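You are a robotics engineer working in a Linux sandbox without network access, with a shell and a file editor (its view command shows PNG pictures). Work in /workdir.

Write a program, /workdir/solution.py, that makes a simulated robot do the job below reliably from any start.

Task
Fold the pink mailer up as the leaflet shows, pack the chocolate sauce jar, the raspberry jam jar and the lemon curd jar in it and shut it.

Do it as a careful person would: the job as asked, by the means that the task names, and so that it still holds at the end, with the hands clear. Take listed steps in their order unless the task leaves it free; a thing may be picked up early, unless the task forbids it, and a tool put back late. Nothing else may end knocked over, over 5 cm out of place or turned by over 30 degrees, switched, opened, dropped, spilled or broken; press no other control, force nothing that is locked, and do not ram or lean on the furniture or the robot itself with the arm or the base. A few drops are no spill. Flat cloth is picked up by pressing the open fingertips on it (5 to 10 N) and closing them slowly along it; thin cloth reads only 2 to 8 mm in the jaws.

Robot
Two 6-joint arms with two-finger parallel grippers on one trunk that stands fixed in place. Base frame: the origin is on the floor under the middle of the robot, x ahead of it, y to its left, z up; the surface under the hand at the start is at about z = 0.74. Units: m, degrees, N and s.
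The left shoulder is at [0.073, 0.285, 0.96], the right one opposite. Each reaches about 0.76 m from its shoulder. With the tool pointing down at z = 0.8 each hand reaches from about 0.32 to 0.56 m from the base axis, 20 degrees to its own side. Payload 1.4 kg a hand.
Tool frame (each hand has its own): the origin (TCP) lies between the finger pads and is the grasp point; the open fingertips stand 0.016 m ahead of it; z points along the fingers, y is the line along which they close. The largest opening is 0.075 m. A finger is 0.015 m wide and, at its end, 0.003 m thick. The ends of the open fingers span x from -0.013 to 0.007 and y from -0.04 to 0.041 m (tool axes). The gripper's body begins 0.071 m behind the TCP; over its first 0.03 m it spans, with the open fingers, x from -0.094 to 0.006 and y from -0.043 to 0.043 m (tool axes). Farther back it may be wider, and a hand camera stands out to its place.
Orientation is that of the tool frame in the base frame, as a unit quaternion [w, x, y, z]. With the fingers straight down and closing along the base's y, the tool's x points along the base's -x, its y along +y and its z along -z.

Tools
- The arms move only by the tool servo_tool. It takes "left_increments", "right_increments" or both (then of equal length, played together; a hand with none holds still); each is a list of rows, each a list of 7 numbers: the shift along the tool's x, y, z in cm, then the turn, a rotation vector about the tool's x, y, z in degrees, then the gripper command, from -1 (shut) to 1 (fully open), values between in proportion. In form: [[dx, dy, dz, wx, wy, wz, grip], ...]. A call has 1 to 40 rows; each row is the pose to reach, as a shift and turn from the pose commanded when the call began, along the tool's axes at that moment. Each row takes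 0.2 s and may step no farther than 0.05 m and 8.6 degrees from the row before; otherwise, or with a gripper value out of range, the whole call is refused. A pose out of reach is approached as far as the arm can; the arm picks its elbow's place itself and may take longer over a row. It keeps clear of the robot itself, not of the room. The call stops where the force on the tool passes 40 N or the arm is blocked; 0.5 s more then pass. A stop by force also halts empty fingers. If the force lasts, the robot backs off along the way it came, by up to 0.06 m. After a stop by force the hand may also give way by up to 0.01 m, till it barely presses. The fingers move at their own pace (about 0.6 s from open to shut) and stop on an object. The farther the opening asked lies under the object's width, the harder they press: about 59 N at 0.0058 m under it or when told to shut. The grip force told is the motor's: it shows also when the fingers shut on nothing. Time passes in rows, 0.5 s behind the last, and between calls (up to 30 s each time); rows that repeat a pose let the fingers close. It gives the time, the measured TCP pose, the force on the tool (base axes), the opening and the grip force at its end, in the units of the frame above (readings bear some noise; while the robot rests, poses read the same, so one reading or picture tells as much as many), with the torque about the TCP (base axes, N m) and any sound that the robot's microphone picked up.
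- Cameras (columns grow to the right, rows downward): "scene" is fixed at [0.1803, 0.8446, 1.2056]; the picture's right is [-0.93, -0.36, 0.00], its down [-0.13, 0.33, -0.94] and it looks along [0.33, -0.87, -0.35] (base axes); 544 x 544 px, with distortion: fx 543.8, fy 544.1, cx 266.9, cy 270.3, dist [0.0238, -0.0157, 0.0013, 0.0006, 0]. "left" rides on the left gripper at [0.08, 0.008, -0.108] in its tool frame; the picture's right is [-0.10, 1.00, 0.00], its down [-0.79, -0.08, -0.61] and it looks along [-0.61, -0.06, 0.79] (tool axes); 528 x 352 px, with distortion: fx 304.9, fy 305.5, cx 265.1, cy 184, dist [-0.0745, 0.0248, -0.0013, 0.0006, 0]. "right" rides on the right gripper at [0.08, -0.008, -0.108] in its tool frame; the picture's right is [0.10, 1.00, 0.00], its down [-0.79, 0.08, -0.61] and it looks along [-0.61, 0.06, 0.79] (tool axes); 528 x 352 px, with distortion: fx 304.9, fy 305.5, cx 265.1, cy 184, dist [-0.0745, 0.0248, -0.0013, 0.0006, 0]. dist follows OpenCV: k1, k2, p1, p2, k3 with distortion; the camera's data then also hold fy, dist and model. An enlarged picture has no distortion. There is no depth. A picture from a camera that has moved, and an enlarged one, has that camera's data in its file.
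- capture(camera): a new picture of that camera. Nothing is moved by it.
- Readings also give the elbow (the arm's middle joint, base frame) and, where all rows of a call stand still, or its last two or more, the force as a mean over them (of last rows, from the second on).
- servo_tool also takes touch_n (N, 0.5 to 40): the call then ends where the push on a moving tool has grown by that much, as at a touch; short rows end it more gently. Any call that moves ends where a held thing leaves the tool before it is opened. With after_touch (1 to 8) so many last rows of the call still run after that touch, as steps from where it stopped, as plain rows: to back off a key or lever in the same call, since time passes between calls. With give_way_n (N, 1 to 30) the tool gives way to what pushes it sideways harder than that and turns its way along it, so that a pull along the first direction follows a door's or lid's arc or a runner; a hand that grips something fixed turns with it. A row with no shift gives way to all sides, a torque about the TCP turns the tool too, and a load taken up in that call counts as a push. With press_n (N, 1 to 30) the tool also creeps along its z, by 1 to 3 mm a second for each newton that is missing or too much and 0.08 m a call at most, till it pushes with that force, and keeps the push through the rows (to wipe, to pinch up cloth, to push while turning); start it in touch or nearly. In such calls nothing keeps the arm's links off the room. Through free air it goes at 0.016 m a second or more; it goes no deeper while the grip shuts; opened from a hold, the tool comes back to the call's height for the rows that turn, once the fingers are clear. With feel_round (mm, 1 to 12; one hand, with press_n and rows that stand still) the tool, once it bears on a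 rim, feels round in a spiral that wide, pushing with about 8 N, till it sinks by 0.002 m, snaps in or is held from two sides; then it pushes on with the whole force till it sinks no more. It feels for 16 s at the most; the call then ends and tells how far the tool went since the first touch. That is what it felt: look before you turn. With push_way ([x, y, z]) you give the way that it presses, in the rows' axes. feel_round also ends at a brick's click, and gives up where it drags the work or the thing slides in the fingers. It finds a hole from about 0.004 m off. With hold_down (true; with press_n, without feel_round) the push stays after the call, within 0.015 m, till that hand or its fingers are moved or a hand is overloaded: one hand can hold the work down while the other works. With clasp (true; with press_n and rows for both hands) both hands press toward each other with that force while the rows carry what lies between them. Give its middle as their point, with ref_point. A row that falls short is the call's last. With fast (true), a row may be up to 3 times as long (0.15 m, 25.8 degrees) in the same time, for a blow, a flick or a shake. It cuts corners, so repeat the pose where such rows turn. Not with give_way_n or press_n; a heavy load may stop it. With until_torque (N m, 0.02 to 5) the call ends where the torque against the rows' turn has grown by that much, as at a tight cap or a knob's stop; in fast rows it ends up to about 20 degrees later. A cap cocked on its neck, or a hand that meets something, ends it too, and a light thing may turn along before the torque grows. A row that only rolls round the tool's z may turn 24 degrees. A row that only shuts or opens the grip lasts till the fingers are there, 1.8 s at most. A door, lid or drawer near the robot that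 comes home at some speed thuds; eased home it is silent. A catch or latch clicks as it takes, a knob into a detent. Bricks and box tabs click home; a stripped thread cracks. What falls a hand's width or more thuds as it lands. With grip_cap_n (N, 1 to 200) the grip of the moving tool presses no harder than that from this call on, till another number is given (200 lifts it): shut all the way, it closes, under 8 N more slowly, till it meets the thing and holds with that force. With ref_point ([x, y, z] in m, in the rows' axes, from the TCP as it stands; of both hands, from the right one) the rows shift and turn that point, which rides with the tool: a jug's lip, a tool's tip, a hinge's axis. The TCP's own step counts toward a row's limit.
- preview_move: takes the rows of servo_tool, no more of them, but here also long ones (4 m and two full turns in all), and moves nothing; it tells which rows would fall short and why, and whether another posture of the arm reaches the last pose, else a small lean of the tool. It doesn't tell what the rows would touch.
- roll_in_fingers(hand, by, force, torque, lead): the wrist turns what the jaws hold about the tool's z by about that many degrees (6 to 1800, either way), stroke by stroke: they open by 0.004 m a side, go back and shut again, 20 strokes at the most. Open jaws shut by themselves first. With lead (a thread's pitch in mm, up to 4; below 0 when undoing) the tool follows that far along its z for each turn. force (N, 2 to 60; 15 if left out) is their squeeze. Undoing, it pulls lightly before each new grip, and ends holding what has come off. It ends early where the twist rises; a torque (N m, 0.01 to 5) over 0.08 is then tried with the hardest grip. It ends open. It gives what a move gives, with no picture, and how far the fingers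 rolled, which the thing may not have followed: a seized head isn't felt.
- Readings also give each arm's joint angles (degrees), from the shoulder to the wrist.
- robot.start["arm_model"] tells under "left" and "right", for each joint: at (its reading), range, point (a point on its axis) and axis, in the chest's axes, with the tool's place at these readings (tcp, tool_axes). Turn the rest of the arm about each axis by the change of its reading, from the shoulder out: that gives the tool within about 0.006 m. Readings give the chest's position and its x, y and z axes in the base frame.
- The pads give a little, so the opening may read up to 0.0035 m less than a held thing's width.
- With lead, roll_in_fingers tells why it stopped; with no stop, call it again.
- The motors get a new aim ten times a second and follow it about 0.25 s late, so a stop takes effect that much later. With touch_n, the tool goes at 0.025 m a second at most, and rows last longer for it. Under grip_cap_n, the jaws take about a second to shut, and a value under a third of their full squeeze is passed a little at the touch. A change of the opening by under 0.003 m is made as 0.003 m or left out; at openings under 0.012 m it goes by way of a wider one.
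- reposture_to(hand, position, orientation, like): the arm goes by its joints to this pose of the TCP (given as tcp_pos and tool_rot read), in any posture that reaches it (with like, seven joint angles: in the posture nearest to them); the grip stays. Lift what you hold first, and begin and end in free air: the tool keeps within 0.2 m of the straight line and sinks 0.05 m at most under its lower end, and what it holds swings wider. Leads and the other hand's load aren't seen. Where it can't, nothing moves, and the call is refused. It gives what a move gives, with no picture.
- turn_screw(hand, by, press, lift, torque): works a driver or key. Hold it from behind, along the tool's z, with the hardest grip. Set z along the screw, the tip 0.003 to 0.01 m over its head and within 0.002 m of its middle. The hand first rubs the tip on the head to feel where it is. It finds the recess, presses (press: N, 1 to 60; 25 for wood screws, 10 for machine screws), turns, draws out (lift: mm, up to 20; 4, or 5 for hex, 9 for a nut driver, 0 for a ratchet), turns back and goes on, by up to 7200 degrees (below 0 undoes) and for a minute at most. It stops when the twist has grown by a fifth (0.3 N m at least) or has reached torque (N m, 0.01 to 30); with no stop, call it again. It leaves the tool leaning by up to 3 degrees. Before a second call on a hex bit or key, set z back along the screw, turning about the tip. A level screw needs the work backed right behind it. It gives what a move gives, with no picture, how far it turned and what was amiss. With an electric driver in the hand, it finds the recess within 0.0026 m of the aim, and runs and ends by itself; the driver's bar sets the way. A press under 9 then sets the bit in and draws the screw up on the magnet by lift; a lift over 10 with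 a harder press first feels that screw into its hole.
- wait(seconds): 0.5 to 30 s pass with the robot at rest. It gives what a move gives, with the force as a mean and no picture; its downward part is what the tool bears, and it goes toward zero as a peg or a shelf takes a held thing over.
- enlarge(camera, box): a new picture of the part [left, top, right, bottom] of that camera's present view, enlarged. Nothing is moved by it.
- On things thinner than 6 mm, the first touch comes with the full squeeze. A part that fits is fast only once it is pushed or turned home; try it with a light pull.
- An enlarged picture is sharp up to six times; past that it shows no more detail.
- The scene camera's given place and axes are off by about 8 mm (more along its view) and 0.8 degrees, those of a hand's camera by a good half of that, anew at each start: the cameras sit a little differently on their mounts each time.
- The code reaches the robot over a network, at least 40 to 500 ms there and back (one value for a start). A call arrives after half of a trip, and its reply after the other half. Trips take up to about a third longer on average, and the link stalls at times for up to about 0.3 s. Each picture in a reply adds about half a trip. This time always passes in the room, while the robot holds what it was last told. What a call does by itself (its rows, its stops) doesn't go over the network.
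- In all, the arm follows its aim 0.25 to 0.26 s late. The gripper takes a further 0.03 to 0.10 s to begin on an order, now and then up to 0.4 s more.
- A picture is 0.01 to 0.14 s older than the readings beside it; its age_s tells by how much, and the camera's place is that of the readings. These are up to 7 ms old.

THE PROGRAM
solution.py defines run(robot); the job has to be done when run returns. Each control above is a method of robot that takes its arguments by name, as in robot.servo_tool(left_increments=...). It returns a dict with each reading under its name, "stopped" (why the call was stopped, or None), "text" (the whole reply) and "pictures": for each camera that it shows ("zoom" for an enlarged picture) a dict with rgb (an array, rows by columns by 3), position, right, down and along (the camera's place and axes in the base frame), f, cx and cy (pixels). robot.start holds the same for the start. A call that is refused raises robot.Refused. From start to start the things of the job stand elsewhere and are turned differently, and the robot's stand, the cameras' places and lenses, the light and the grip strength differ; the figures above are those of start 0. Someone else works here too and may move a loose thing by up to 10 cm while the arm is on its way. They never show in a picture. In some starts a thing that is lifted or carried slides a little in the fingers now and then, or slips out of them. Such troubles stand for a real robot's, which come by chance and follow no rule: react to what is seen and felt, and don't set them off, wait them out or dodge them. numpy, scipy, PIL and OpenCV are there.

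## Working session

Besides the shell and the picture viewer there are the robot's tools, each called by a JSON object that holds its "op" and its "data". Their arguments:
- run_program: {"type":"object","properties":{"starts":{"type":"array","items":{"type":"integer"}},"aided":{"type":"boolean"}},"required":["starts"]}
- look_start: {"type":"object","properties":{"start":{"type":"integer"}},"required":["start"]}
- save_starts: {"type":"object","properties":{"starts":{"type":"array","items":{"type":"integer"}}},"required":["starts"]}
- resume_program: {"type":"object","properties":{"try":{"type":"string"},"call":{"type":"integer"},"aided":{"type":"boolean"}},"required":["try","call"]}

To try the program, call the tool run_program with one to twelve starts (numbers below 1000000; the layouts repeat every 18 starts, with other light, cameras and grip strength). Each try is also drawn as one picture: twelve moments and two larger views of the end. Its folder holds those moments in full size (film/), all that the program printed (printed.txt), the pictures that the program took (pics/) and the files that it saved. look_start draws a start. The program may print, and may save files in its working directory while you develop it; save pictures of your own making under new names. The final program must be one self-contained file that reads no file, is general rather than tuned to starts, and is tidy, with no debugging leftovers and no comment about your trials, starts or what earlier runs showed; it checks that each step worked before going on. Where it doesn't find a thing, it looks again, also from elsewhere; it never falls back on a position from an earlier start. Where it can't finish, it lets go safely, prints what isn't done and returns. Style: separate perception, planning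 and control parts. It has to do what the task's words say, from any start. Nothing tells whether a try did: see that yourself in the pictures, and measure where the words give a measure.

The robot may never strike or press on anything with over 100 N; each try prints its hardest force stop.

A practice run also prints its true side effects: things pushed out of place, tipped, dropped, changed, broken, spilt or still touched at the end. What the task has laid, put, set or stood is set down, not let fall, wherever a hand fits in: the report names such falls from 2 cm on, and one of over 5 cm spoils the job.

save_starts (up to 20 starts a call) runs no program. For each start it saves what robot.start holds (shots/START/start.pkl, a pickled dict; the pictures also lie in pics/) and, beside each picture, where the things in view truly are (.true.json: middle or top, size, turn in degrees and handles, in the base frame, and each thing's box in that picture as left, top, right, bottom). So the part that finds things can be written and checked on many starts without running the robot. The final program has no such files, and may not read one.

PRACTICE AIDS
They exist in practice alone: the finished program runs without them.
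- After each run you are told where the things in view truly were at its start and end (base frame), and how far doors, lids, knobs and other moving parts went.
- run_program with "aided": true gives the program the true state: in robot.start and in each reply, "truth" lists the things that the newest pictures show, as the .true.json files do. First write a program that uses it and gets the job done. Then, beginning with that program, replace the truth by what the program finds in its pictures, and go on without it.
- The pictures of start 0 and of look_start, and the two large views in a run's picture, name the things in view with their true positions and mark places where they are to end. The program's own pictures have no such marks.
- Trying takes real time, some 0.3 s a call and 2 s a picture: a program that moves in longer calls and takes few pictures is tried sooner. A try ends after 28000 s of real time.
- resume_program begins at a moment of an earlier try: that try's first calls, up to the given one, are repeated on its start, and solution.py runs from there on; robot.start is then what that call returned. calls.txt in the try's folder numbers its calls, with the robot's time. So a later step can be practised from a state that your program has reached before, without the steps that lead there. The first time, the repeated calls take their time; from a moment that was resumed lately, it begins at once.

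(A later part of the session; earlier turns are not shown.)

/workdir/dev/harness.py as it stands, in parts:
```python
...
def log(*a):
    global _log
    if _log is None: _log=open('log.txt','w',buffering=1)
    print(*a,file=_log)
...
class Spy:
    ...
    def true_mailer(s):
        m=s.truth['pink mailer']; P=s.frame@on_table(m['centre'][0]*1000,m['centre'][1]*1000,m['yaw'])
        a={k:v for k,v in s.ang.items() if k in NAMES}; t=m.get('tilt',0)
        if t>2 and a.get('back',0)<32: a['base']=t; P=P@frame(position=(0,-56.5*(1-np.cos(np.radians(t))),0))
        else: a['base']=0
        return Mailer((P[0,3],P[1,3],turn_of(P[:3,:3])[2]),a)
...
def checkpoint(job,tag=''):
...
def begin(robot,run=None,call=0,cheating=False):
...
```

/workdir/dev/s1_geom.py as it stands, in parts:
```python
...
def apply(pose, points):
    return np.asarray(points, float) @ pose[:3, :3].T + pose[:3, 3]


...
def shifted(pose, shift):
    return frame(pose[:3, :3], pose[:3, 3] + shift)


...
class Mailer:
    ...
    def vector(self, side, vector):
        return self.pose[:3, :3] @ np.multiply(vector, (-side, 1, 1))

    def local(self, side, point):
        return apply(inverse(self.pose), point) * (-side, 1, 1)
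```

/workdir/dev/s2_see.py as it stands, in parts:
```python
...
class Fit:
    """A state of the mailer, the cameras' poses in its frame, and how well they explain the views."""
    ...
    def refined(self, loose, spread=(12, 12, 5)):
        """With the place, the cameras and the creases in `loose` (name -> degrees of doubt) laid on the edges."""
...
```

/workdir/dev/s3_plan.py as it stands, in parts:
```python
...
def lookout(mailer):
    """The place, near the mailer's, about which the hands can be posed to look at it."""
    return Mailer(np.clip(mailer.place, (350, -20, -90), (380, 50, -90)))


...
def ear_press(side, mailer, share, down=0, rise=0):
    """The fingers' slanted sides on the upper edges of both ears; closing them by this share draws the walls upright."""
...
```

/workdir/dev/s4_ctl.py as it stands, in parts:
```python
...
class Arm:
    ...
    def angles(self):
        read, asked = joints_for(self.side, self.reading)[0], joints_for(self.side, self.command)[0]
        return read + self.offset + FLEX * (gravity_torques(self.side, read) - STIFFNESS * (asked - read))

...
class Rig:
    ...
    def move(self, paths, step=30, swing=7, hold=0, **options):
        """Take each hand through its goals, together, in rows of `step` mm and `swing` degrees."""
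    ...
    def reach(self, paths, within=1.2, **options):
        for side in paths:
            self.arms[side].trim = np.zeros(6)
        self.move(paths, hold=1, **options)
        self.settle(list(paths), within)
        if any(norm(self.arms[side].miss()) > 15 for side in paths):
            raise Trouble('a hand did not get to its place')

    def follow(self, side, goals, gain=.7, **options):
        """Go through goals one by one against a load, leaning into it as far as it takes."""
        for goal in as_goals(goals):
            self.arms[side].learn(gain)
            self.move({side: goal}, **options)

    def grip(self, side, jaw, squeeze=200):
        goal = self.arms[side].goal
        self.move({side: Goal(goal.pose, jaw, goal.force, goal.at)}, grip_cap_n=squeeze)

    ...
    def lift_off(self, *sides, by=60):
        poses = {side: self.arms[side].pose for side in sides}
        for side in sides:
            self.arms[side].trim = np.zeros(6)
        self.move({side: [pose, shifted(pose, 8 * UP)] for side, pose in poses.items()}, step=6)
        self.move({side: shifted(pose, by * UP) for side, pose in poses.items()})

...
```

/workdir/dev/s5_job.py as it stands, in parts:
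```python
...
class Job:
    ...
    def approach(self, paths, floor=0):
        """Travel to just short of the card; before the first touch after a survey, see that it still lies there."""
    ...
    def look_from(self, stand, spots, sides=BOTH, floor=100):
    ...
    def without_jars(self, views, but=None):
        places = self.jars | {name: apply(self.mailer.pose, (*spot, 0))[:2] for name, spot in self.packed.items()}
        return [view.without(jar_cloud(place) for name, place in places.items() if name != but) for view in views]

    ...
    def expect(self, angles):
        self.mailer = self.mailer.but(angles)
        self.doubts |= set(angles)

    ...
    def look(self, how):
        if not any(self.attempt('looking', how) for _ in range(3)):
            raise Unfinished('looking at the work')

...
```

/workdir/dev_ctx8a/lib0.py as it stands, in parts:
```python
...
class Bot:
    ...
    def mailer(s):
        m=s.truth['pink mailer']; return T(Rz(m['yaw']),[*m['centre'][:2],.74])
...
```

```bash
cd /workdir && sed -n 150,167p dev/s1_geom.py | cut -c1-170; sed -n 196,248p dev/s1_geom.py | cut -c1-170; for r in runs/08[2-9]*; do grep -H " ears " $r/log.txt | sed -E 's/runs.//; s/.log.txt//; s/miss \[[^]]*\] //; s/\([^)]*\)//; s/(low|row|rwt|riw):[0-9]+ ?//g' | cut -c1-120; done
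```

```text
def joint_torques(points, axes, at, force):
    return (axes * np.cross((at - points) / 1000, force)).sum(1)


def gravity_torques(side, angles):
    pose, p, axes = arm_chain(side, angles)
    masses = [(1.3, (p[1] + p[2]) / 2), (1.0, (p[2] + p[3]) / 2), (.45, (p[3] + p[4]) / 2),
              (.35, p[4] + 20 * pose[:3, 2]), (.65, p[4] + pose[:3, :3] @ (10, 0, 75))]
    return sum(joint_torques(p, axes, at, -9.81 * mass * UP) * (np.arange(6) <= k + 1) for k, (mass, at) in enumerate(masses))


def comfort(side, pose):
    """How far the pose keeps from the arm's limits; below 0 it is out of reach."""
    angles, slack = joints_for(side, pose)
    return min(slack / 3, (angles - JOINT_LOW).min(), (JOINT_HIGH - angles).min())


# Model of the mailer and the jars
# ----------------------------------------------------------------------------------------------
CARD = 3.0
JAR_RADIUS, JAR_HEIGHT = 22., 39.
LID_RADIUS, LID_HEIGHT = 21.5, 33.5


def blank_panels():
    """name -> (parent, hinge point, hinge direction, cut lines, outline), all in the flat blank."""
    def mirrored(points):
        return [(-x, y) for x, y in points]

    def flipped(points):
        return [(x, -y) for x, y in points]

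    def strip(x, y0, y1):
        return [(x, y0), (x, y1), (-x, y1), (-x, y0)]
    notch = [(11 * c, -119.3 + 11 * s) for c, s in polar(np.linspace(0, 180, 7)).T]
    lip = [(100, -119.3), *notch, (-100, -119.3)]
    tuck = [(86.6, 229.3), (86.7, 262), (85, 269.6), (80.5, 276.5), (73.2, 281.5), (65.5, 283.2)]
    tuck += mirrored(tuck)[::-1]
    slot = [(93.9, 17.5), (93.9, 41.5), (99, 41.5), (99, 17.5), (93.9, 17.5)]
    slots = [slot, mirrored(slot), flipped(slot), flipped(mirrored(slot))]
    ear = [(100, -116.5), (126, -115), (151.3, -101), (151.3, -63.2), (147.7, -59.6), (100, -59.6)]
    outer = [(103.3, 56.2), (108.5, 57.6), (166.3, 57.6)]
    top = [(166.3, 53.6), (173, 53.3)]
    inner = [(173, 53.3), (233, 50.4), (233, 40.8), (236, 38.3), (236, 20.6), (233, 18.4)]
    inner += flipped(inner)[::-1]
    wing = [(92.1, 121.7), (100.5, 122.7), (108.6, 126.1), (118.2, 132.8), (128, 142.7), (138.6, 157), (145, 167.2),
            (145, 201.8), (92.1, 221)]
    panels = {'base': (None, (0, 56.5), (-1, 0), slots, strip(103.3, -56.5, 56.5)),
              'front': ('base', (0, -56.5), (-1, 0), [lip], [(100, -56.5), *lip, (-100, -56.5)]),
              'back': ('base', (0, 56.5), (1, 0), [], strip(100, 56.5, 119.4)),
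              'lid': ('back', (0, 119.4), (1, 0), [], strip(92.1, 119.4, 229.3)),
              'tuck': ('lid', (0, 229.3), (1, 0), [tuck], tuck)}
    for side in (LEFT, RIGHT):
        sided = mirrored if side == LEFT else list
        for name, parent, x, cuts, outline in (
                ('front ear', 'front', 100, [ear], ear),
                ('back ear', 'back', 100, [flipped(ear)], flipped(ear)),
                ('outer wall', 'base', 103.3, [outer, flipped(outer)], outer + flipped(outer)[::-1]),
                ('wall top', part(side, 'outer wall'), 166.3, [top, flipped(top)], top + flipped(top)[::-1]),
                ('inner wall', part(side, 'wall top'), 173, [inner], inner),
                ('wing', 'lid', 92.1, [wing], wing)):
            panels[part(side, name)] = (parent, (side * x, 0), (0, -side), [sided(c) for c in cuts], sided(outline))
    return panels


def part(side, name=''):
    return ('left ' if side == LEFT else 'right ') + name


PANELS = blank_panels()
082_start231:V0 0 y18 z65 w53 b68 f79 | y-2 z62 w53 b86 f79 | y0 z60 w42 b85 f88 | y2 z57 w28 b82 f92 | y2 z57 w28 b82 f
082_start231:y6 j53 0 y3 z61 w53 b84 f78 | y3 z60 w44 b85 f82 | y3 z58 w36 b87 f86 | y3 z54 w25 b90 f92 | y4 z55 w27 b89
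082_start231:y3 j53 0 y3 z61 w53 b80 f80 | y2 z60 w43 b83 f83 | y3 z58 w35 b84 f87 | y3 z55 w26 b88 f92 | y3 z55 w26 b88
082_start231:y0 j53 0 y-0 z61 w53 b80 f80 | y0 z61 w46 b80 f84 | y1 z58 w35 b82 f90 | y1 z56 w28 b82 f92 | y1 z56 w28 b8
082_start231:y-3 j53 0 y-1 z62 w53 b80 f81 | y2 z60 w44 b80 f88 | y2 z58 w37 b82 f92 | y-1 z57 w27 b80 f92 | y-1 z57 w27
082_start231:y11 j45 0 y2 z59 w45 b91 f79 | y3 z59 w38 b92 f81 | y4 z57 w32 b92 f85 | y5 z55 w25 b92 f85 | y5 z55 w25 b9
082_start231:y7 j45 0 y2 z59 w45 b85 f79 | y3 z59 w38 b86 f82 | y3 z57 w30 b87 f86 | y3 z54 w22 b89 f90 | y3 z54 w22 b89
082_start231:y3 j45 0 y2 z60 w45 b81 f80 | y2 z59 w38 b82 f82 | y2 z57 w30 b84 f86 | y1 z55 w25 b86 f89 | y1 z55 w25 b86
082_start231:y0 j45 0 y2 z59 w45 b81 f81 | y1 z59 w38 b82 f83 | y0 z56 w30 b85 f87 | y0 z54 w24 b87 f90 | y1 z55 w24 b86
082_start231:y3 dy3 3 y0 z61 w53 b89 f79 | y-0 z60 w44 b91 f82 | y3 z58 w37 b92 f87 | y5 z56 w27 b92 f85 | y5 z56 w27 b9
082_start231:y3 dy-3 -3 y0 z62 w53 b80 f80 | y1 z60 w43 b80 f86 | y1 z58 w35 b82 f90 | y-1 z56 w28 b82 f92 | y-1 z56 w28
082_start231:y3 pull0 0 y2 z61 w53 b82 f78 | y3 z60 w43 b84 f82 | y4 z58 w35 b87 f87 | y3 z55 w28 b90 f91 | y3 z55 w28 b
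083_start231:#500 ears l [-101    5   54] w22.6/0 F [-1  1 14]  front:92 back:86 
083_start231:#507 ears l [-99   2  54] w22.6/0 F [ 1  2 14]  lbe:96 front:90 back:86 
083_start231:#593 ears l [-99   3  54] w23.8/0 F [-1  2 13]  lbe:98 front:88 back:91 
083_start231:#600 ears l [-100    6   55] w24.0/0 F [-1  2 16]  lbe:98 front:88 back:91 
084_start231:#500 ears l [-100    4   54] w22.6/0 F [ 0  1 14]  front:92 back:86 
084_start231:#508 ears l [-101    4   54] w22.2/0 F [ 0  2 15]  front:90 back:88 
085_start231:#500 ears l [-100    3   54] w22.4/0 F [-1  1 13]  front:91 back:86 
085_start231:#509 ears l [-100    3   53] w21.4/0 F [-1  1 14]  front:91 back:90 
086_start234:-- folding the right ears 3
086_start234:== CK 330 folding the right ears t=614.8  front:72 rbe:94 rfe:92 back:59 lbe:-5
086_start234:-- folding the left ears 3
086_start234:== CK 379 folding the left ears t=701.3  front:70 rbe:94 lfe:94 rfe:92 back:61 lbe:93
086_start234:#475 ears l [-100    4   54] w22.4/0 F [ 0  1 14]  front:89 back:87
086_start234:#482 ears l [-101    2   54] w24.1/0 F [ 0  3 13]  front:88 back:86
086_start238:-- folding the right ears 3
086_start238:== CK 392 folding the right ears t=643.5  rfe:94 rbe:93 back:54 front:68
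086_start238:-- folding the left ears 3
086_start238:== CK 444 folding the left ears t=724.9  lbe:93 rfe:93 rbe:92 back:50 front:72 lfe:90
086_start238:#539 ears l [-100    1   55] w23.4/0 F [-1  0 16]  back:86 front:91
086_start238:#547 ears l [-99   0  55] w22.5/0 F [-1  0 16]  back:84 front:91
086_start238:#686 ears l [-99   1  55] w23.4/0 F [-2  0 17]  back:91 front:90
086_start238:#693 ears l [-98  -2  55] w23.4/0 F [-1 -2 17]  back:84 front:90
086_start247:-- folding the right ears 3
086_start247:== CK 334 folding the right ears t=654.1  rfe:94 front:72 rbe:96 back:61 lbe:-6
086_start247:-- folding the left ears 3
086_start247:== CK 385 folding the left ears t=745.6  rfe:94 lfe:93 front:71 rbe:96 back:61 lbe:94
086_start247:#478 ears l [-99   4  55] w23.6/0 F [ 0  1 14]  lfe:94 front:90 rbe:95 back:87
086_start247:#485 ears l [-100    4   54] w21.7/0 F [ 0  2 14]  front:89 rbe:95 back:90 lbe:94
086_start251:-- folding the right ears 3
086_start251:== CK 380 folding the right ears t=606.4  rfe:93 front:67 rbe:91 back:67 lbe:-7
086_start251:-- folding the left ears 3
086_start251:== CK 430 folding the left ears t=681.0  rfe:93 front:69 rbe:91 back:65 lbe:90 lfe:93
086_start251:#525 ears l [-101    2   55] w23.2/0 F [ 0  1 14]  front:90 back:86 
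086_start251:#534 ears l [-97   2  55] w23.8/0 F [ 1  1 14]  front:88 back:88 lfe:97
087_start231:#500 ears l [-99   3  54] w22.8/0 F [ 1  1 14]  front:92 back:85 
087_start231:#508 ears l [-100    3   54] w22.6/0 F [ 1  2 15]  front:90 back:88 
088_start231:#500 ears l [-99   5  54] w22.6/0 F [ 1  1 14]  front:92 back:86 
088_start231:#509 ears l [-101    5   54] w22.4/0 F [-1  1 14]  front:89 back:88 
089_start239:-- folding the right ears 3
089_start239:== CK 384 folding the right ears t=657.5  rfe:92 front:69 rbe:94 lbe:-6 back:61
089_start239:-- folding the left ears 3
089_start239:== CK 434 folding the left ears t=741.1  rfe:92 lfe:92 front:68 rbe:94 lbe:93 back:63
089_start239:#528 ears l [-99   0  55] w24.4/0 F [ 0 -1 15]  front:86 back:90
089_start239:#536 ears l [-100    3   55] w24.8/0 F [-2  0 16]  front:81 back:92
089_start239:#624 ears l [-99   0  54] w23.2/0 F [-1 -2 16]  front:86 back:92
089_start239:#631 ears l [-100    2   55] w22.4/0 F [-3 -1 17]  front:81 back:92
089_start239:#791 ears l [-100    1   54] w23.6/0 F [-1  0 15]  front:86 back:92
089_start239:#799 ears l [-99   3  56] w24.8/0 F [-1 -1 17]  front:80 back:92
089_start240:-- folding the right ears 3
089_start240:== CK 356 folding the right ears t=611.2  rfe:93 rbe:93 lbe:-6 front:68 back:66
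089_start240:-- folding the left ears 3
089_start240:== CK 405 folding the left ears t=694.1  rfe:93 rbe:93 lfe:92 lbe:92 front:68 back:66
089_start240:#499 ears l [-98   3  54] w22.7/0 F [ 0  0 15]  front:87 back:88
089_start240:#507 ears l [-99   3  54] w22.5/0 F [ 0  0 15]  front:87 back:91
089_start241:-- folding the right ears 3
089_start241:== CK 371 folding the right ears t=621.0  lbe:-5 front:73 back:59 rfe:89 rbe:94
089_start241:-- folding the left ears 3
089_start241:== CK 421 folding the left ears t=700.2  lfe:92 lbe:93 front:72 back:59 rfe:89 rbe:94
089_start241:#514 ears l [-99   1  55] w23.8/0 F [-1  0 16]  front:89 back:91 
089_start241:#521 ears l [-100    3   55] w23.4/0 F [-3 -1 17]  front:85 back:92 
089_start241:#678 ears l [-98   2  55] w22.7/0 F [-2 -1 18]  front:86 back:92 
089_start241:#685 ears l [-101    1   55] w23.2/0 F [-3 -1 16]  front:86 back:92 
089_start241:#844 ears l [-99   1  55] w22.7/0 F [ 0 -1 15]  front:86 back:92 
089_start241:#852 ears l [-100    2   56] w23.0/0 F [-4 -2 18]  front:84 back:92 
089_start243:-- folding the right ears 3
089_start243:== CK 332 folding the right ears t=628.5  lbe:-7 front:69 back:61 rfe:93 rbe:94
089_start243:-- folding the left ears 3
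089_start243:== CK 382 folding the left ears t=717.3  lfe:94 lbe:93 front:69 back:69 rfe:93 rbe:94
089_start243:#478 ears l [-98   6  55] w22.3/0 F [ 1  0 15]  lfe:96 front:89 back:90 
089_start243:#485 ears l [-98   6  55] w24.0/0 F [ 2  2 14]  lfe:99 lbe:100 front:86 back:90 
```

```bash
cd /workdir && awk '/^class Fit/{f=1} /^def search_mailer|^def locate_camera/{f=0} f' dev/s2_see.py | cut -c1-175; grep -n "^def \|^class " dev/s2_see.py; awk '/^def recognise/{f=1;print;next} /^def /{f=0} f' dev/s2_see.py
```

```text
class Fit:
    """A state of the mailer, the cameras' poses in its frame, and how well they explain the views."""

    def __init__(self, views, mailer, cameras=None, sigma=1.5):
        self.views, self.mailer = views, mailer
        self.cameras = cameras or [inverse(mailer.pose) @ view.camera for view in views]
        outline = placed(panel_frames(mailer.angles), OUTLINE_PANEL, OUTLINE_POINT)
        edges, rim_length, pink, lit, area = 0, 0, 0, 0, 0
        for view, camera in zip(views, self.cameras):
            rim = Rim(view, camera, mailer.angles)
            edges, rim_length = edges + rim.length @ ramp(rim.support(sigma), .05, .35), rim_length + rim.length.sum()
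            pixels, shape = np.round(view.project(apply(inverse(camera), outline))).astype(np.int32), np.zeros(view.pink.shape, np.uint8)
            for number in range(len(NAMES)):
                cv2.fillPoly(shape, [pixels[OUTLINE_PANEL == number]], 1)
            seen = shape * view.clear
            pink, lit, area = pink + (seen * view.pink).sum(), lit + (seen * view.lit).sum(), area + seen.sum()
        self.agreement, self.cover = edges / (rim_length + 20), pink / (lit + .3 * (area - lit) + 500)
        self.score = edges - .4 * rim_length + (2 * pink - area) / 50

    @property
    def sound(self):
        return self.agreement > .6 and self.cover > .85

    def refined(self, loose, spread=(12, 12, 5)):
        """With the place, the cameras and the creases in `loose` (name -> degrees of doubt) laid on the edges."""
        start, n = self.mailer, 3 + len(loose)

        def believed(x):
            return Mailer(start.place + x[:3], {**start.angles, **{name: start.angles[name] + d for name, d in zip(loose, x[3:n])}})

        def model(x):
            m = believed(x)
            return [inverse(m.pose) @ nudge(view.camera, x[n + 6 * k:]) for k, view in enumerate(self.views)], m.angles
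        x, _ = align(self.views, model, [*spread, *loose.values(), *[1, 1, 1, .25, .25, .25] * len(self.views)])
        return Fit(self.views, believed(x), model(x)[0])

    def scanned(self, names):
        """With the named creases at the angles, of all that they can take, that score best."""
        mailer = self.mailer
        for group, (low, high) in CREASE_RANGES.items():
            if group[0] in names:
                states = [mailer] + [mailer.but(dict.fromkeys(group, a) | ({'base': a * (a < 28)} if 'back' in group else {}))
                                     for a in np.arange(low, high, 6. / len(group))]
                mailer = max(states, key=lambda state: Fit(self.views, state, self.cameras, 3.5).score)
        return Fit(self.views, mailer, self.cameras)


CREASE_RANGES = {('front',): (0, 100), ('back',): (0, 100), ('lid',): (-42, 95), ('tuck',): (0, 110)} | {
    tuple(part(side, name) for name in group): limits for side in BOTH for group, limits in (
        (['outer wall'], (0, 95)), (['wall top', 'inner wall'], (0, 92)), (['front ear'], (-12, 120)), (['back ear'], (-12, 120)),
        (['wing'], (0, 120)))}


def recognise(views, mailer, doubts):
    """The state that best explains the views, from a guess in which the creases in `doubts` may be far off."""
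    def polish(fit):
        angles = fit.mailer.angles
        return fit.refined({name: 6 if name in doubts else 3 for name in NAMES if angles[name] or name in doubts})

    def better(*fits):
        return max(fits, key=lambda fit: fit.score)
    best = polish(Fit(views, mailer))
    for names, span in ((doubts, (32, 32, 14)), (NAMES, (130, 130, 42)), (NAMES, (32, 32, 14))):
        if not best.sound or best.agreement < .8:
            guess = mailer if names is doubts else best.mailer
            best = better(best, polish(Fit(views, guess.at(search_mailer(views, guess.angles, guess.place, span)))))
        scanned = best.scanned(names)
        if scanned.mailer is not best.mailer:
            best = better(best, polish(scanned))
        if best.sound and best.agreement > .73:
            break
    return best


def jar_tint(view, name):
    """How much each pixel looks like the jar (None: like anything but the table), by its colour beside the table's."""
    wood = (view.clear > .5) & (view.blue < -.25) & (view.blue > -.6) & (view.red > .12)
    table = np.median(np.dstack([view.red, view.blue, view.light])[wood], axis=0) if wood.sum() > 3000 else (.25, -.38, 130)
    red, blue = view.red - table[0], view.blue - table[1]
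    if name is None:
        return ramp(np.hypot(1.5 * red + .4 * blue, .8 * blue), .1, .22)
    if 'lemon' in name:
        return ramp(-blue - red, .25, .6) * ramp(red, -.4, -.3)
    if 'raspberry' in name:
        return ramp(red, .45, .75) * ramp(blue, .15, .3)
    return ramp(red + blue, .1, .2) * ramp(blue, .3, .22) * ramp(red, .02, .08) * ramp(red, .45, .35) * ramp(view.light / table[2], 1.2, .9)


def lid_fit(view, tint, near, height):
    """The place by `near` at which the far edge of a jar's lid lies best on the picture, and how well."""
    ways = np.c_[polar(np.arange(0, 360, 12)).T, np.zeros(30)]
    away = np.r_[near, height] - view.camera[:3, 3]
    ways = ways[ways @ away > -.25 * norm(away[:2]) - .05 * norm(away)]
    centres = np.array(block(near[0] + np.arange(-18, 19.), near[1] + np.arange(-18, 19.), [height]))[:, None]
    edge = view.pixels(centres + LID_RADIUS * ways)
    out = view.pixels(centres + (LID_RADIUS + 1) * ways) - edge
    inner, outer = (edge + by * out / norm(out)[..., None] for by in (-1.6, 1.6))
    colour = np.dstack([view.red, view.blue, .5 * np.log(view.light)])
    step = norm(sample(colour, inner) - sample(colour, outer))
    seen = sample(view.clear, outer)
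    score = (step / (step + .12) * (1 - .7 * sample(tint, outer)) * (.6 + .4 * sample(tint, inner)) * seen).sum(1) / (seen.sum(1) + 3)
    return score.max(), centres[score.argmax(), 0, :2]


def find_jar(views, name, sure, centre=(450, 0), span=(300, 620), floor=TABLE):
    """Where the jar stands, within `span` of the centre; None if no view shows it."""
    height, cell = floor + LID_HEIGHT, 3.
    grid = np.stack(np.meshgrid(*(c + np.arange(-s - 36, s + 37, cell) for c, s in zip(centre, span)), [height]), -1)[:, :, 0]
    radius = cell * np.hypot(*np.mgrid[-12:13, -12:13])
    disc, ring = radius < 20, (radius > 29) & (radius < 36)
    found = [(0, None)]
    for view in views:
        tint = jar_tint(view, name)
        near = norm(grid - view.camera[:3, 3]) < 3 * (view.camera[2, 3] - height)
        plan = sample(tint * view.clear, view.pixels(grid)) * near * (apply(inverse(view.camera), grid)[..., 2] > 40)
        blobs = cv2.filter2D(plan.astype(np.float32), -1, disc / disc.sum() - ring / ring.sum())[12:-12, 12:-12]
        for _ in range(2):
            row, column = np.unravel_index(blobs.argmax(), blobs.shape)
            if blobs[row, column] > .08:
                score, place = lid_fit(view, tint, grid[row + 12, column + 12, :2], height)
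                found.append((score * min(.5 + blobs[row, column], 1), place))
            cv2.circle(blobs, (int(column), int(row)), 14, 0, -1)
    score, place = max(found, key=lambda f: f[0])
    note('   jar', name, '%.2f' % score, place)
    return place if score > sure else None


def jar_stands(view, place):
    """Whether a close view shows a jar at the place."""
    score, seen = lid_fit(view, jar_tint(view, None), place, TABLE + JAR_HEIGHT - 2)
    note('   close look %.2f' % score, seen - place)
    return score > .25 and norm(seen - place) < 12


def fit_mount(views, mount):
    """How a camera sits off its nominal mount, from the silhouette of the open fingers; with its information."""
    image = cv2.GaussianBlur(np.mean([view.rgb[..., 0] for view in views], 0).astype(np.float32), (0, 0), .7)
    points, ways, hands = [], [], []
    for which in (1, -1):
        for line in FINGER_SILHOUETTE:
            for a, b in zip(np.array(line[:-1]) * (1, which, 1), np.array(line[1:]) * (1, which, 1)):
                for share in np.linspace(.2, .85, int(np.clip(norm(b - a) / 3, 3, 10))):
                    points.append(a + (b - a) * share), ways.append((b - a) / norm(b - a)), hands.append(which)
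    points, ways = np.array(points), np.array(ways)

    def pixels(x, points=points):
        return views[0].project(apply(inverse(nudge(mount, x)), points))
    x, prior = np.zeros(6), np.diag(1 / np.square([3, 3, 5.5, .45, .45, .45]))
    along = pixels(x, points + ways) - pixels(x)
    normals = along[:, ::-1] * (-1, 1) * (np.array(hands) / norm(along))[:, None]

    def contrast(x):
        return np.clip(sample(image, pixels(x) + 3 * normals) - sample(image, pixels(x) - 3 * normals), -60, 60).sum()
    x = max((np.array([a, b, c, 0, 0, 0.]) for a in range(-11, 12) for b in range(-11, 12) for c in (-10, 0, 10)), key=contrast)
    for reach in (7, 6, 5, 4, 3, 3, 2, 2):
        steps = np.arange(-reach, reach + .01, .25)
        at = pixels(x)[:, None] + steps[None, :, None] * normals[:, None]
        rise = np.maximum(sample(image, at + .5 * normals[:, None]) - sample(image, at - .5 * normals[:, None]), 0)
        offset = (rise ** 2 * steps).sum(1) / ((rise ** 2).sum(1) + 1e-6)
        weight = 2 * (rise.max(1) > 6) / (1 + (3 * offset / reach) ** 2)
        slope = np.array([((pixels(x + .01 * e) - pixels(x)) * normals).sum(1) / .01 for e in np.eye(6)])
        information = prior + (slope * weight) @ slope.T
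        x = x + np.linalg.solve(information, slope @ (weight * offset) - prior @ x)
    return x, information


def whitener(information, floor):
    return np.linalg.cholesky(np.linalg.inv(np.linalg.inv(information) + np.diag(np.square(floor)))).T


def solve_calibration(sightings, mounts, mount_fits, mailer):
    """Joint offsets and camera mounts of both arms, and the place of the blank that they looked at.

    A sighting is (side, joint angles, camera pose in the mailer's frame, its information).
    """
    weights = [whitener(s[3], [.7, .7, .7, .15, .15, .15]) for s in sightings]
    mount_weights = {side: whitener(fit[1], [.5, .5, .5, .05, .05, .05]) for side, fit in mount_fits.items()}

    def unpack(x):
        return x[:3], {LEFT: x[3:9], RIGHT: x[9:15]}, {LEFT: x[15:21], RIGHT: x[21:27]}

    def errors(x):
        shift, offsets, tilts = unpack(x)
        to_mailer = inverse(on_table(*(mailer.place + shift)))
        return [weight @ difference(camera, to_mailer @ nudge(arm_chain(side, angles + offsets[side])[0] @ mounts[side], tilts[side]))
                for (side, angles, camera, _), weight in zip(sightings, weights)]

    def residuals(x):
        tilts = unpack(x)[2]
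        return np.concatenate([*errors(x), x[3:15] / 1.6, *(mount_weights[s] @ (tilts[s] - mount_fits[s][0]) for s in tilts)])
    x = least_squares(residuals, np.r_[np.zeros(15), mount_fits[LEFT][0], mount_fits[RIGHT][0]], max_nfev=6).x
    shift, offsets, tilts = unpack(x)
    return offsets, {side: nudge(mounts[side], tilts[side]) for side in tilts}, Mailer(mailer.place + shift), norm(np.array(errors(x)))
8:def sample(image, pixels):
14:def camera_pose(picture):
19:class View:
80:class Rim:
120:def align(views, model, spread, sigmas=(7, 5, 3.5, 2.5, 1.7, 1.2, 1, 1)):
139:def locate_camera(view, mailer):
157:def search_mailer(views, angles, centre, span):
180:class Fit:
233:def recognise(views, mailer, doubts):
254:def jar_tint(view, name):
268:def lid_fit(view, tint, near, height):
284:def find_jar(views, name, sure, centre=(450, 0), span=(300, 620), floor=TABLE):
307:def jar_stands(view, place):
314:def fit_mount(views, mount):
346:def whitener(information, floor):
350:def solve_calibration(sightings, mounts, mount_fits, mailer):
def recognise(views, mailer, doubts):
    """The state that best explains the views, from a guess in which the creases in `doubts` may be far off."""
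    def polish(fit):
        angles = fit.mailer.angles
        return fit.refined({name: 6 if name in doubts else 3 for name in NAMES if angles[name] or name in doubts})

    def better(*fits):
        return max(fits, key=lambda fit: fit.score)
    best = polish(Fit(views, mailer))
    for names, span in ((doubts, (32, 32, 14)), (NAMES, (130, 130, 42)), (NAMES, (32, 32, 14))):
        if not best.sound or best.agreement < .8:
            guess = mailer if names is doubts else best.mailer
            best = better(best, polish(Fit(views, guess.at(search_mailer(views, guess.angles, guess.place, span)))))
        scanned = best.scanned(names)
        if scanned.mailer is not best.mailer:
            best = better(best, polish(scanned))
        if best.sound and best.agreement > .73:
            break
    return best
```

```bash
cd /workdir && cat > solution.py <<'E'
import sys; sys.path.insert(0,'/workdir/dev')
from harness import *
@guarded
def run(robot):
    job=begin(robot,'075_start231',491); rig=job.rig; side=LEFT; s=rig.robot; arm=rig.arms[side]
    def press(m,share,down=0,rise=0,dy=0):
        g=ear_press(side,m,share,down,rise); g.pose=shifted(g.pose,m.vector(side,(0,dy,0))); return g
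    def see(tag,spots=(LOOKOUTS[1],)):
        out=[]
        for spot in spots:
            views=job.look_from(lookout(job.mailer),[spot],[RIGHT])
            m=job.mailer.but({'front':89,'back':89,'lid':0,'tuck':0,'left outer wall':31})
            f=Fit(job.without_jars(views),m).refined({'front':5,'back':5,'left outer wall':6,'right outer wall':3},(3,3,1.2))
            out.append('| est f%.1f b%.1f ag%.2f d%s'%(f.mailer.angles['front'],f.mailer.angles['back'],f.agreement,f.mailer.place-s.true_mailer().place))
        log(s.n,tag,np.round(job.mailer.local(side,apply(arm.pose,FINGER_SIDE)),1),'w%.1f'%arm.opening,np.round(arm.load),'true f%.1f b%.1f lid%.1f'%(s.ang['front'],s.ang['back'],s.ang['lid']),*out)
        return f.mailer.angles['front'],f.mailer.angles['back']
    job.approach({side: ear_press(side, job.mailer, 0, rise=60)})
    for k,bias in enumerate((-3,4,-6,0)):
        m=job.mailer
        rig.reach({side: press(m,0,rise=14,dy=bias)}, step=20, within=1.5)
        job.expect({'front': 90, 'back': 90})
        rig.move({side: [press(m,0,dy=bias), press(m,0,6,dy=bias)]}, step=5, hold=1)
        rig.follow(side, [press(m, share, 13,dy=bias/2) for share in (.33, .67, 1)], .4, step=8, grip_cap_n=15, hold=1)
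        f,b=see('bias %d'%bias,(((-150,-10,140),0,45,0),LOOKOUTS[1]) if k<2 else (LOOKOUTS[1],))
        dy=bias/2
        for j in range(2):
            dy+=(b-f)/2
            rig.follow(side, press(m,1,13,dy=dy), .6, hold=1)
            f,b=see('  dy %.1f'%dy)
        rig.lift_off(side, by=25)
    checkpoint(job,'x')
E
```

```text
(no output)
```

{"op": "resume_program", "data": {"try": "075_start231", "call": 491, "aided": true}}

```text
start 231: the program ran to its end; ended at 909 s after 82 calls; force stops 0; side effects: none; picture: runs/090_start231/film.png
truly, at the start (base frame, m): pink mailer middle [0.298, -0.132, 0.741], turned -78.0 degrees; chocolate sauce jar middle [0.478, -0.273, 0.759], turned -43.0 degrees; pink mailer inside top [0.302, -0.131, 0.743], turned -78.0 degrees; raspberry jam jar middle [0.485, 0.124, 0.759], turned -174.0 degrees; lemon curd jar middle [0.496, -0.522, 0.759], turned 85.0 degrees; pink mailer left outer wall middle [0.269, 0.0, 0.741], turned to -0.0 degrees (shut 90.0, open 0.0); pink mailer left wall top middle [0.261, 0.034, 0.741], turned to 0.0 degrees (shut 90.0, open 0.0); pink mailer right inner wall middle [0.342, -0.331, 0.741], turned to 0.0 degrees (shut 90.0, open 0.0); pink mailer left back ear middle [0.356, 0.009, 0.741], turned to 0.0 degrees (shut 90.0, open 0.0); pink mailer left inner wall middle [0.254, 0.067, 0.741], turned to 0.0 degrees (shut 90.0, open 0.0); pink mailer right wall top middle [0.334, -0.298, 0.741], turned to 0.0 degrees (shut 90.0, open 0.0); pink mailer front wall middle [0.212, -0.151, 0.741], turned to 0.0 degrees (shut 90.0, open 0.0); pink mailer back wall middle [0.384, -0.113, 0.741], turned to -0.0 degrees (shut 90.0, open 0.0); pink mailer right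 outer wall middle [0.327, -0.264, 0.741], turned to -0.0 degrees (shut 90.0, open 0.0); pink mailer right front ear middle [0.24, -0.273, 0.741], turned to -0.0 degrees (shut 90.0, open 0.0); pink mailer left lid wing middle [0.444, 0.018, 0.741], turned to 0.0 degrees (shut 90.0, open 0.0)
truly, at the end (base frame, m): pink mailer middle [0.354, 0.051, 0.741], turned -90.0 degrees; chocolate sauce jar middle [0.454, -0.332, 0.759], turned 19.0 degrees; pink mailer inside top [0.358, 0.051, 0.743], turned -90.0 degrees; raspberry jam jar middle [0.443, 0.385, 0.759], turned -174.0 degrees; lemon curd jar middle [0.496, -0.522, 0.759], turned 85.0 degrees; pink mailer left front ear middle [0.316, 0.15, 0.776], turned to 90.4 degrees (shut 90.0, open 0.0); pink mailer left back ear middle [0.39, 0.15, 0.775], turned to 92.4 degrees (shut 90.0, open 0.0); pink mailer left outer wall middle [0.353, 0.18, 0.759], turned to 33.0 degrees (shut 90.0, open 0.0); pink mailer left lid wing middle [0.43, 0.166, 0.858], turned to 0.7 degrees (shut 90.0, open 0.0); pink mailer left wall top middle [0.353, 0.21, 0.778], turned to -0.4 degrees (shut 90.0, open 0.0); pink mailer left inner wall middle [0.353, 0.239, 0.796], turned to -0.1 degrees (shut 90.0, open 0.0); pink mailer right inner wall middle [0.354, -0.125, 0.812], turned to 1.2 degrees (shut 90.0, open 0.0); pink mailer right lid wing middle [0.431, -0.064, 0.858], turned to 0.1 degrees (shut 90.0, open 0.0); pink mailer lid middle [0.43, 0.051, 0.858], turned to -0.6 degrees (shut 90.0, open 0.0); pink mailer back wall middle [0.415, 0.051, 0.773], turned to 80.4 degrees (shut 90.0, open 0.0); pink mailer front wall middle [0.291, 0.05, 0.772], turned to 79.4 degrees (shut 90.0, open 0.0)
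truly, parts that move: pink mailer left outer wall turns from 90 (shut) to 0 (open) degrees: -0 at the start, -0 to 43.1 on the way, 33 at the end; pink mailer left wall top turns from 90 (shut) to 0 (open) degrees: 0 at the start, -0.4 to 1.2 on the way, -0.4 at the end; pink mailer right inner wall turns from 90 (shut) to 0 (open) degrees: 0 at the start, 0 to 1.3 on the way, 1.2 at the end; pink mailer left back ear turns from 90 (shut) to 0 (open) degrees: 0 at the start, 0 to 97.3 on the way, 92.4 at the end; pink mailer left inner wall turns from 90 (shut) to 0 (open) degrees: 0 at the start, -0.1 to 1.2 on the way, -0.1 at the end; pink mailer right wall top turns from 90 (shut) to 0 (open) degrees: 0 at the start, 0 to 1.3 on the way, 1.2 at the end; pink mailer front wall turns from 90 (shut) to 0 (open) degrees: 0 at the start, 0 to 92.4 on the way, 79.4 at the end; pink mailer back wall turns from 90 (shut) to 0 (open) degrees: -0 at the start, -0 to 92.4 on the way, 80.4 at the end
```

```bash
cd /workdir; cut -c1-220 runs/090*/log.txt; ls runs/090*/pics | tail -5
```

```text
   glance 0.75 0.99 1741 [ 1.8  0.7 -0.1]
506 bias -3 [-99.5   5.2  54.2] w22.6 [ 1. -1. 14.] true f91.9 b84.5 lid-0.6 | est f92.7 b88.5 ag0.64 d[-1.3 -0.7 -0.6] | est f93.6 b83.7 ag0.79 d[-2.6 -0.4 -0.5]
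510   dy -6.4 [-99.5   6.   54.4] w22.6 [ 3. -0. 14.] true f92.4 b84.0 lid-0.6 | est f94.0 b83.2 ag0.79 d[-2.6 -0.5 -0.5]
514   dy -11.8 [-100.5    2.3   53.5] w22.8 [ 3.  0. 13.] true f92.4 b83.7 lid-0.5 | est f93.8 b83.0 ag0.75 d[-2.4 -0.2 -0.4]
527 bias 4 [-99.9   4.1  54.8] w23.8 [-0.  1. 16.] true f83.0 b92.4 lid-0.7 | est f85.2 b91.8 ag0.78 d[-0.7 -2.4 -0.3] | est f84.5 b91.6 ag0.78 d[-1.8 -0.7 -0.2]
531   dy 5.6 [-99.6   4.   55. ] w23.8 [-2.  1. 16.] true f82.9 b92.4 lid-0.7 | est f84.3 b91.6 ag0.78 d[-1.3 -1.1 -0.4]
535   dy 9.2 [-98.8   3.7  55.1] w23.6 [-3.  2. 19.] true f81.1 b92.4 lid-0.7 | est f82.7 b91.6 ag0.79 d[-1.2 -0.2 -0.4]
545 bias -6 [-99.9  -0.4  54.6] w23.2 [ 0.  0. 14.] true f89.3 b85.1 lid-0.9 | est f90.6 b84.3 ag0.78 d[-0.5 -1.4 -0.3]
549   dy -6.1 [-98.4  -0.1  54.3] w23.2 [ 2. -0. 15.] true f89.9 b84.9 lid-0.9 | est f91.2 b84.0 ag0.77 d[-1.1 -0.8 -0.2]
553   dy -9.7 [-98.3  -0.1  54.3] w23.2 [ 3. -1. 15.] true f90.4 b84.5 lid-0.8 | est f91.8 b83.7 ag0.78 d[-1.2 -0.9 -0.1]
563 bias 0 [-100.4    0.7   53.9] w23.6 [-1.  1. 14.] true f88.8 b92.4 lid-0.6 | est f89.9 b91.7 ag0.78 d[-0.9 -0.8 -0.2]
567   dy 0.9 [-100.1    1.    54. ] w23.4 [-1.  2. 16.] true f88.9 b92.4 lid-0.6 | est f89.9 b91.7 ag0.79 d[-1.2 -0.6 -0.1]
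571   dy 1.8 [-99.5   0.6  54. ] w23.4 [-1.  2. 17.] true f88.9 b92.4 lid-0.6 | est f89.9 b91.7 ag0.80 d[-1.3 -1.  -0.1]
== CK 573 x t=909.3 (357 47 -91) low:33 front:79 back:80 row:44
   error [ 1.6 -2.6  0. ] front+11 back+10 low+11
616_right.png
620_right.json
620_right.png
624_right.json
624_right.png
```

```bash
cd /workdir && for r in 089_start240 089_start243 086_start234 086_start247 086_start251; do echo "#### $r"; awk '/raising the right outer wall t=/{f=1} /narrow/{if(f){print;exit}} f' runs/$r/log.txt | grep -E "roll (17|2)|tilted|narrow" | sed -E 's/\([^)]*\)//; s/(low|lfe|lbe|rbe|rfe):[0-9]+ ?//g' | cut -c1-150; done
```

```text
#### 089_start240
#524 roll 214 r [-57   4  46] miss [ 1 -1 -4] w56.0/0 F [-2 -2  3]  riw:46 rwt:78 row:88 front:87 back:91
#526 roll 238 r [-65   6  22] miss [ 0 -4 -2] w41.3/0 F [2 2 1]  riw:70 rwt:79 row:88 front:87 back:91
#529 tilted r [-92  33  22] miss [-6  6  1] w29.7/1 F [1 0 0]  riw:84 rwt:73 row:88 front:87 back:91
#532 narrow r [-99  40  25] miss [ 1 -1 -2] w9.2/8 F [ 0 -1  1]  riw:110 rwt:70 row:90 front:87 back:91
#### 089_start243
#503 roll 214 r [-53   6  46] miss [-3 -3 -4] w55.9/0 F [0 0 2]  front:86 back:90 riw:27 row:88 rwt:93
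#505 roll 238 r [-63   8  24] miss [-2 -5 -4] w41.3/1 F [-1 -1  2]  front:86 back:90 riw:45 row:90 rwt:99
#508 tilted r [-88  37  26] miss [-10   2  -3] w30.5/0 F [2 0 1]  front:86 back:90 riw:57 row:89 rwt:98
#511 narrow r [-93  39  27] miss [-5  0 -4] w9.6/7 F [ 0 -1  2]  front:86 back:90 riw:107 row:90 rwt:73
#### 086_start234
#499 roll 214 r [-49   5  49] miss [-6 -2 -7] w57.0/0 F [-1 -2  4]  front:88 rwt:74 riw:43 row:90 back:86 
#501 roll 238 r [-65   5  23] miss [-1 -2 -2] w39.9/1 F [1 0 3]  front:88 rwt:98 riw:49 row:89 back:86 
#504 tilted r [-88  37  25] miss [-10   2  -2] w29.4/1 F [2 0 1]  front:88 rwt:98 riw:57 row:89 back:89 
#505 narrow r [-89  40  27] miss [-9 -1 -4] w19.2/1 F [ 2  0 -1]  front:88 rwt:79 riw:88 row:89 back:89 
#### 086_start247
#499 roll 178 r [-52   4  71] miss [-1 -1  0] w67.6/0 F [ 0 -1  2]  riw:12 rwt:84 row:86 front:89 back:90 
#501 roll 202 r [-56   4  57] miss [ 1 -1 -4] w67.8/1 F [ 0 -1  3]  riw:28 rwt:86 row:84 front:89 back:90 
#503 roll 226 r [-55   5  34] miss [-4 -2 -3] w49.8/1 F [ 0 -1  3]  riw:34 rwt:98 row:90 front:89 back:90 
#505 roll 250 r [-75   6  17] miss [-1 -3 -2] w29.5/1 F [-1  0  2]  riw:60 rwt:99 row:90 front:89 back:90 
#507 tilted r [-89  33  22] miss [-9  6  1] w29.5/1 F [ 1 -1  0]  riw:58 rwt:98 row:89 front:89 back:90 
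#509 narrow r [-91  37  24] miss [-7  2 -1] w18.7/0 F [ 1 -1  1]  riw:90 rwt:79 row:89 front:89 back:90
#### 086_start251
#548 roll 178 r [-57   3  70] miss [4 0 1] w67.9/0 F [1 1 0]  row:81 rwt:89 riw:11 front:88 back:88 
#550 roll 202 r [-60   3  55] miss [ 4 -1 -2] w66.2/0 F [ 0 -1  5]  row:82 rwt:76 riw:41 front:88 back:88 
#552 roll 226 r [-56   4  32] miss [-3 -2 -2] w48.4/0 F [-2 -1  2]  row:88 rwt:92 riw:43 front:89 back:88 
#554 roll 250 r [-75   4  15] miss [-1 -1  0] w29.0/3 F [ 1 -1  3]  row:90 rwt:98 riw:62 front:89 back:88 
#556 tilted r [-89  33  24] miss [-9  6 -1] w28.4/1 F [2 0 0]  row:89 rwt:98 riw:58 front:89 back:88 
#557 narrow r [-89  39  27] miss [-9  0 -4] w19.4/1 F [ 2 -1  0]  row:89 rwt:79 riw:89 front:89 back:88 
```

```bash
cd /workdir && cat > solution.py <<'E'
import sys; sys.path.insert(0,'/workdir/dev')
from harness import *
@guarded
def run(robot):
    job=begin(robot,'075_start231',491); rig=job.rig; side=LEFT; s=rig.robot; arm=rig.arms[side]
    def press(m,share,down=0,rise=0,dy=0):
        g=ear_press(side,m,share,down,rise); g.pose=shifted(g.pose,m.vector(side,(0,dy,0))); return g
    def see(tag):
        log(s.n,tag,np.round(job.mailer.local(side,apply(arm.pose,FINGER_SIDE)),1),'w%.1f/%.0f'%(arm.opening,s.last['left_grasp_force']),np.round(arm.load),'true f%.1f b%.1f'%(s.ang['front'],s.ang['back']),'ears %.0f %.0f'%(s.ang['left front ear'],s.ang['left back ear']))
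    job.approach({side: ear_press(side, job.mailer, 0, rise=60)})
    job.look_from(lookout(job.mailer),[LOOKOUTS[1]],[RIGHT])
    for k,bias in enumerate((0,0,2,-3,-6,4)):
        m=job.mailer
        rig.reach({side: press(m,0,rise=14,dy=bias)}, step=20, within=1.5)
        job.expect({'front': 90, 'back': 90})
        rig.move({side: [press(m,0,dy=bias), press(m,0,6,dy=bias)]}, step=5, hold=1)
        rig.follow(side, [press(m, share, 13,dy=bias/2) for share in (.33, .67, 1)], .4, step=8, grip_cap_n=15, hold=1)
        rig.look(RIGHT); see('bias %d'%bias)
        for jaw in (27,19,24,16,21):
            rig.grip(side,jaw,15); rig.move({side:arm.goal},hold=1); rig.look(RIGHT); see('   jaw %d'%jaw)
        rig.lift_off(side, by=25)
E
```

```text
(no output)
```

{"op": "resume_program", "data": {"try": "075_start231", "call": 491, "aided": true}}

```text
start 231: the program ran to its end; ended at 950 s after 151 calls; force stops 0; side effects: none; picture: runs/091_start231/film.png
truly, at the start (base frame, m): pink mailer middle [0.298, -0.132, 0.741], turned -78.0 degrees; chocolate sauce jar middle [0.478, -0.273, 0.759], turned -43.0 degrees; pink mailer inside top [0.302, -0.131, 0.743], turned -78.0 degrees; raspberry jam jar middle [0.485, 0.124, 0.759], turned -174.0 degrees; lemon curd jar middle [0.496, -0.522, 0.759], turned 85.0 degrees; pink mailer left outer wall middle [0.269, 0.0, 0.741], turned to -0.0 degrees (shut 90.0, open 0.0); pink mailer left wall top middle [0.261, 0.034, 0.741], turned to 0.0 degrees (shut 90.0, open 0.0); pink mailer right inner wall middle [0.342, -0.331, 0.741], turned to 0.0 degrees (shut 90.0, open 0.0); pink mailer left back ear middle [0.356, 0.009, 0.741], turned to 0.0 degrees (shut 90.0, open 0.0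); pink mailer left inner wall middle [0.254, 0.067, 0.741], turned to 0.0 degrees (shut 90.0, open 0.0); pink mailer right wall top middle [0.334, -0.298, 0.741], turned to 0.0 degrees (shut 90.0, open 0.0); pink mailer front wall middle [0.212, -0.151, 0.741], turned to 0.0 degrees (shut 90.0, open 0.0); pink mailer back wall middle [0.384, -0.113, 0.741], turned to -0.0 degrees (shut 90.0, open 0.0); pink mailer right outer wall middle [0.327, -0.264, 0.741], turned to -0.0 degrees (shut 90.0, open 0.0); pink mailer right front ear middle [0.24, -0.273, 0.741], turned to -0.0 degrees (shut 90.0, open 0.0); pink mailer left lid wing middle [0.444, 0.018, 0.741], turned to 0.0 degrees (shut 90.0, open 0.0)
truly, at the end (base frame, m): pink mailer middle [0.353, 0.049, 0.741], turned -89.0 degrees; chocolate sauce jar middle [0.454, -0.332, 0.759], turned 19.0 degrees; pink mailer inside top [0.357, 0.049, 0.743], turned -89.0 degrees; raspberry jam jar middle [0.443, 0.385, 0.759], turned -174.0 degrees; lemon curd jar middle [0.496, -0.522, 0.759], turned 85.0 degrees; pink mailer left back ear middle [0.388, 0.15, 0.775], turned to 90.1 degrees (shut 90.0, open 0.0); pink mailer left lid wing middle [0.427, 0.166, 0.858], turned to -0.8 degrees (shut 90.0, open 0.0); pink mailer left front ear middle [0.313, 0.148, 0.776], turned to 90.3 degrees (shut 90.0, open 0.0); pink mailer left outer wall middle [0.35, 0.179, 0.759], turned to 33.0 degrees (shut 90.0, open 0.0); pink mailer left wall top middle [0.35, 0.208, 0.778], turned to -0.8 degrees (shut 90.0, open 0.0); pink mailer lid middle [0.43, 0.051, 0.858], turned to -0.4 degrees (shut 90.0, open 0.0); pink mailer right inner wall middle [0.357, -0.128, 0.811], turned to 1.1 degrees (shut 90.0, open 0.0); pink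 mailer left inner wall middle [0.349, 0.237, 0.796], turned to -0.5 degrees (shut 90.0, open 0.0); pink mailer back wall middle [0.415, 0.05, 0.773], turned to 80.5 degrees (shut 90.0, open 0.0); pink mailer right lid wing middle [0.432, -0.064, 0.858], turned to 0.1 degrees (shut 90.0, open 0.0); pink mailer front wall middle [0.291, 0.048, 0.772], turned to 79.0 degrees (shut 90.0, open 0.0)
truly, parts that move: pink mailer left outer wall turns from 90 (shut) to 0 (open) degrees: -0 at the start, -0 to 43.1 on the way, 33 at the end; pink mailer left wall top turns from 90 (shut) to 0 (open) degrees: 0 at the start, -0.8 to 1.2 on the way, -0.8 at the end; pink mailer right inner wall turns from 90 (shut) to 0 (open) degrees: 0 at the start, 0 to 1.3 on the way, 1.1 at the end; pink mailer left back ear turns from 90 (shut) to 0 (open) degrees: 0 at the start, 0 to 98.4 on the way, 90.1 at the end; pink mailer left inner wall turns from 90 (shut) to 0 (open) degrees: 0 at the start, -0.5 to 1.2 on the way, -0.5 at the end; pink mailer right wall top turns from 90 (shut) to 0 (open) degrees: 0 at the start, 0 to 1.3 on the way, 1.1 at the end; pink mailer front wall turns from 90 (shut) to 0 (open) degrees: 0 at the start, 0 to 92.4 on the way, 79 at the end; pink mailer back wall turns from 90 (shut) to 0 (open) degrees: -0 at the start, -0 to 92.4 on the way, 80.5 at the end
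```

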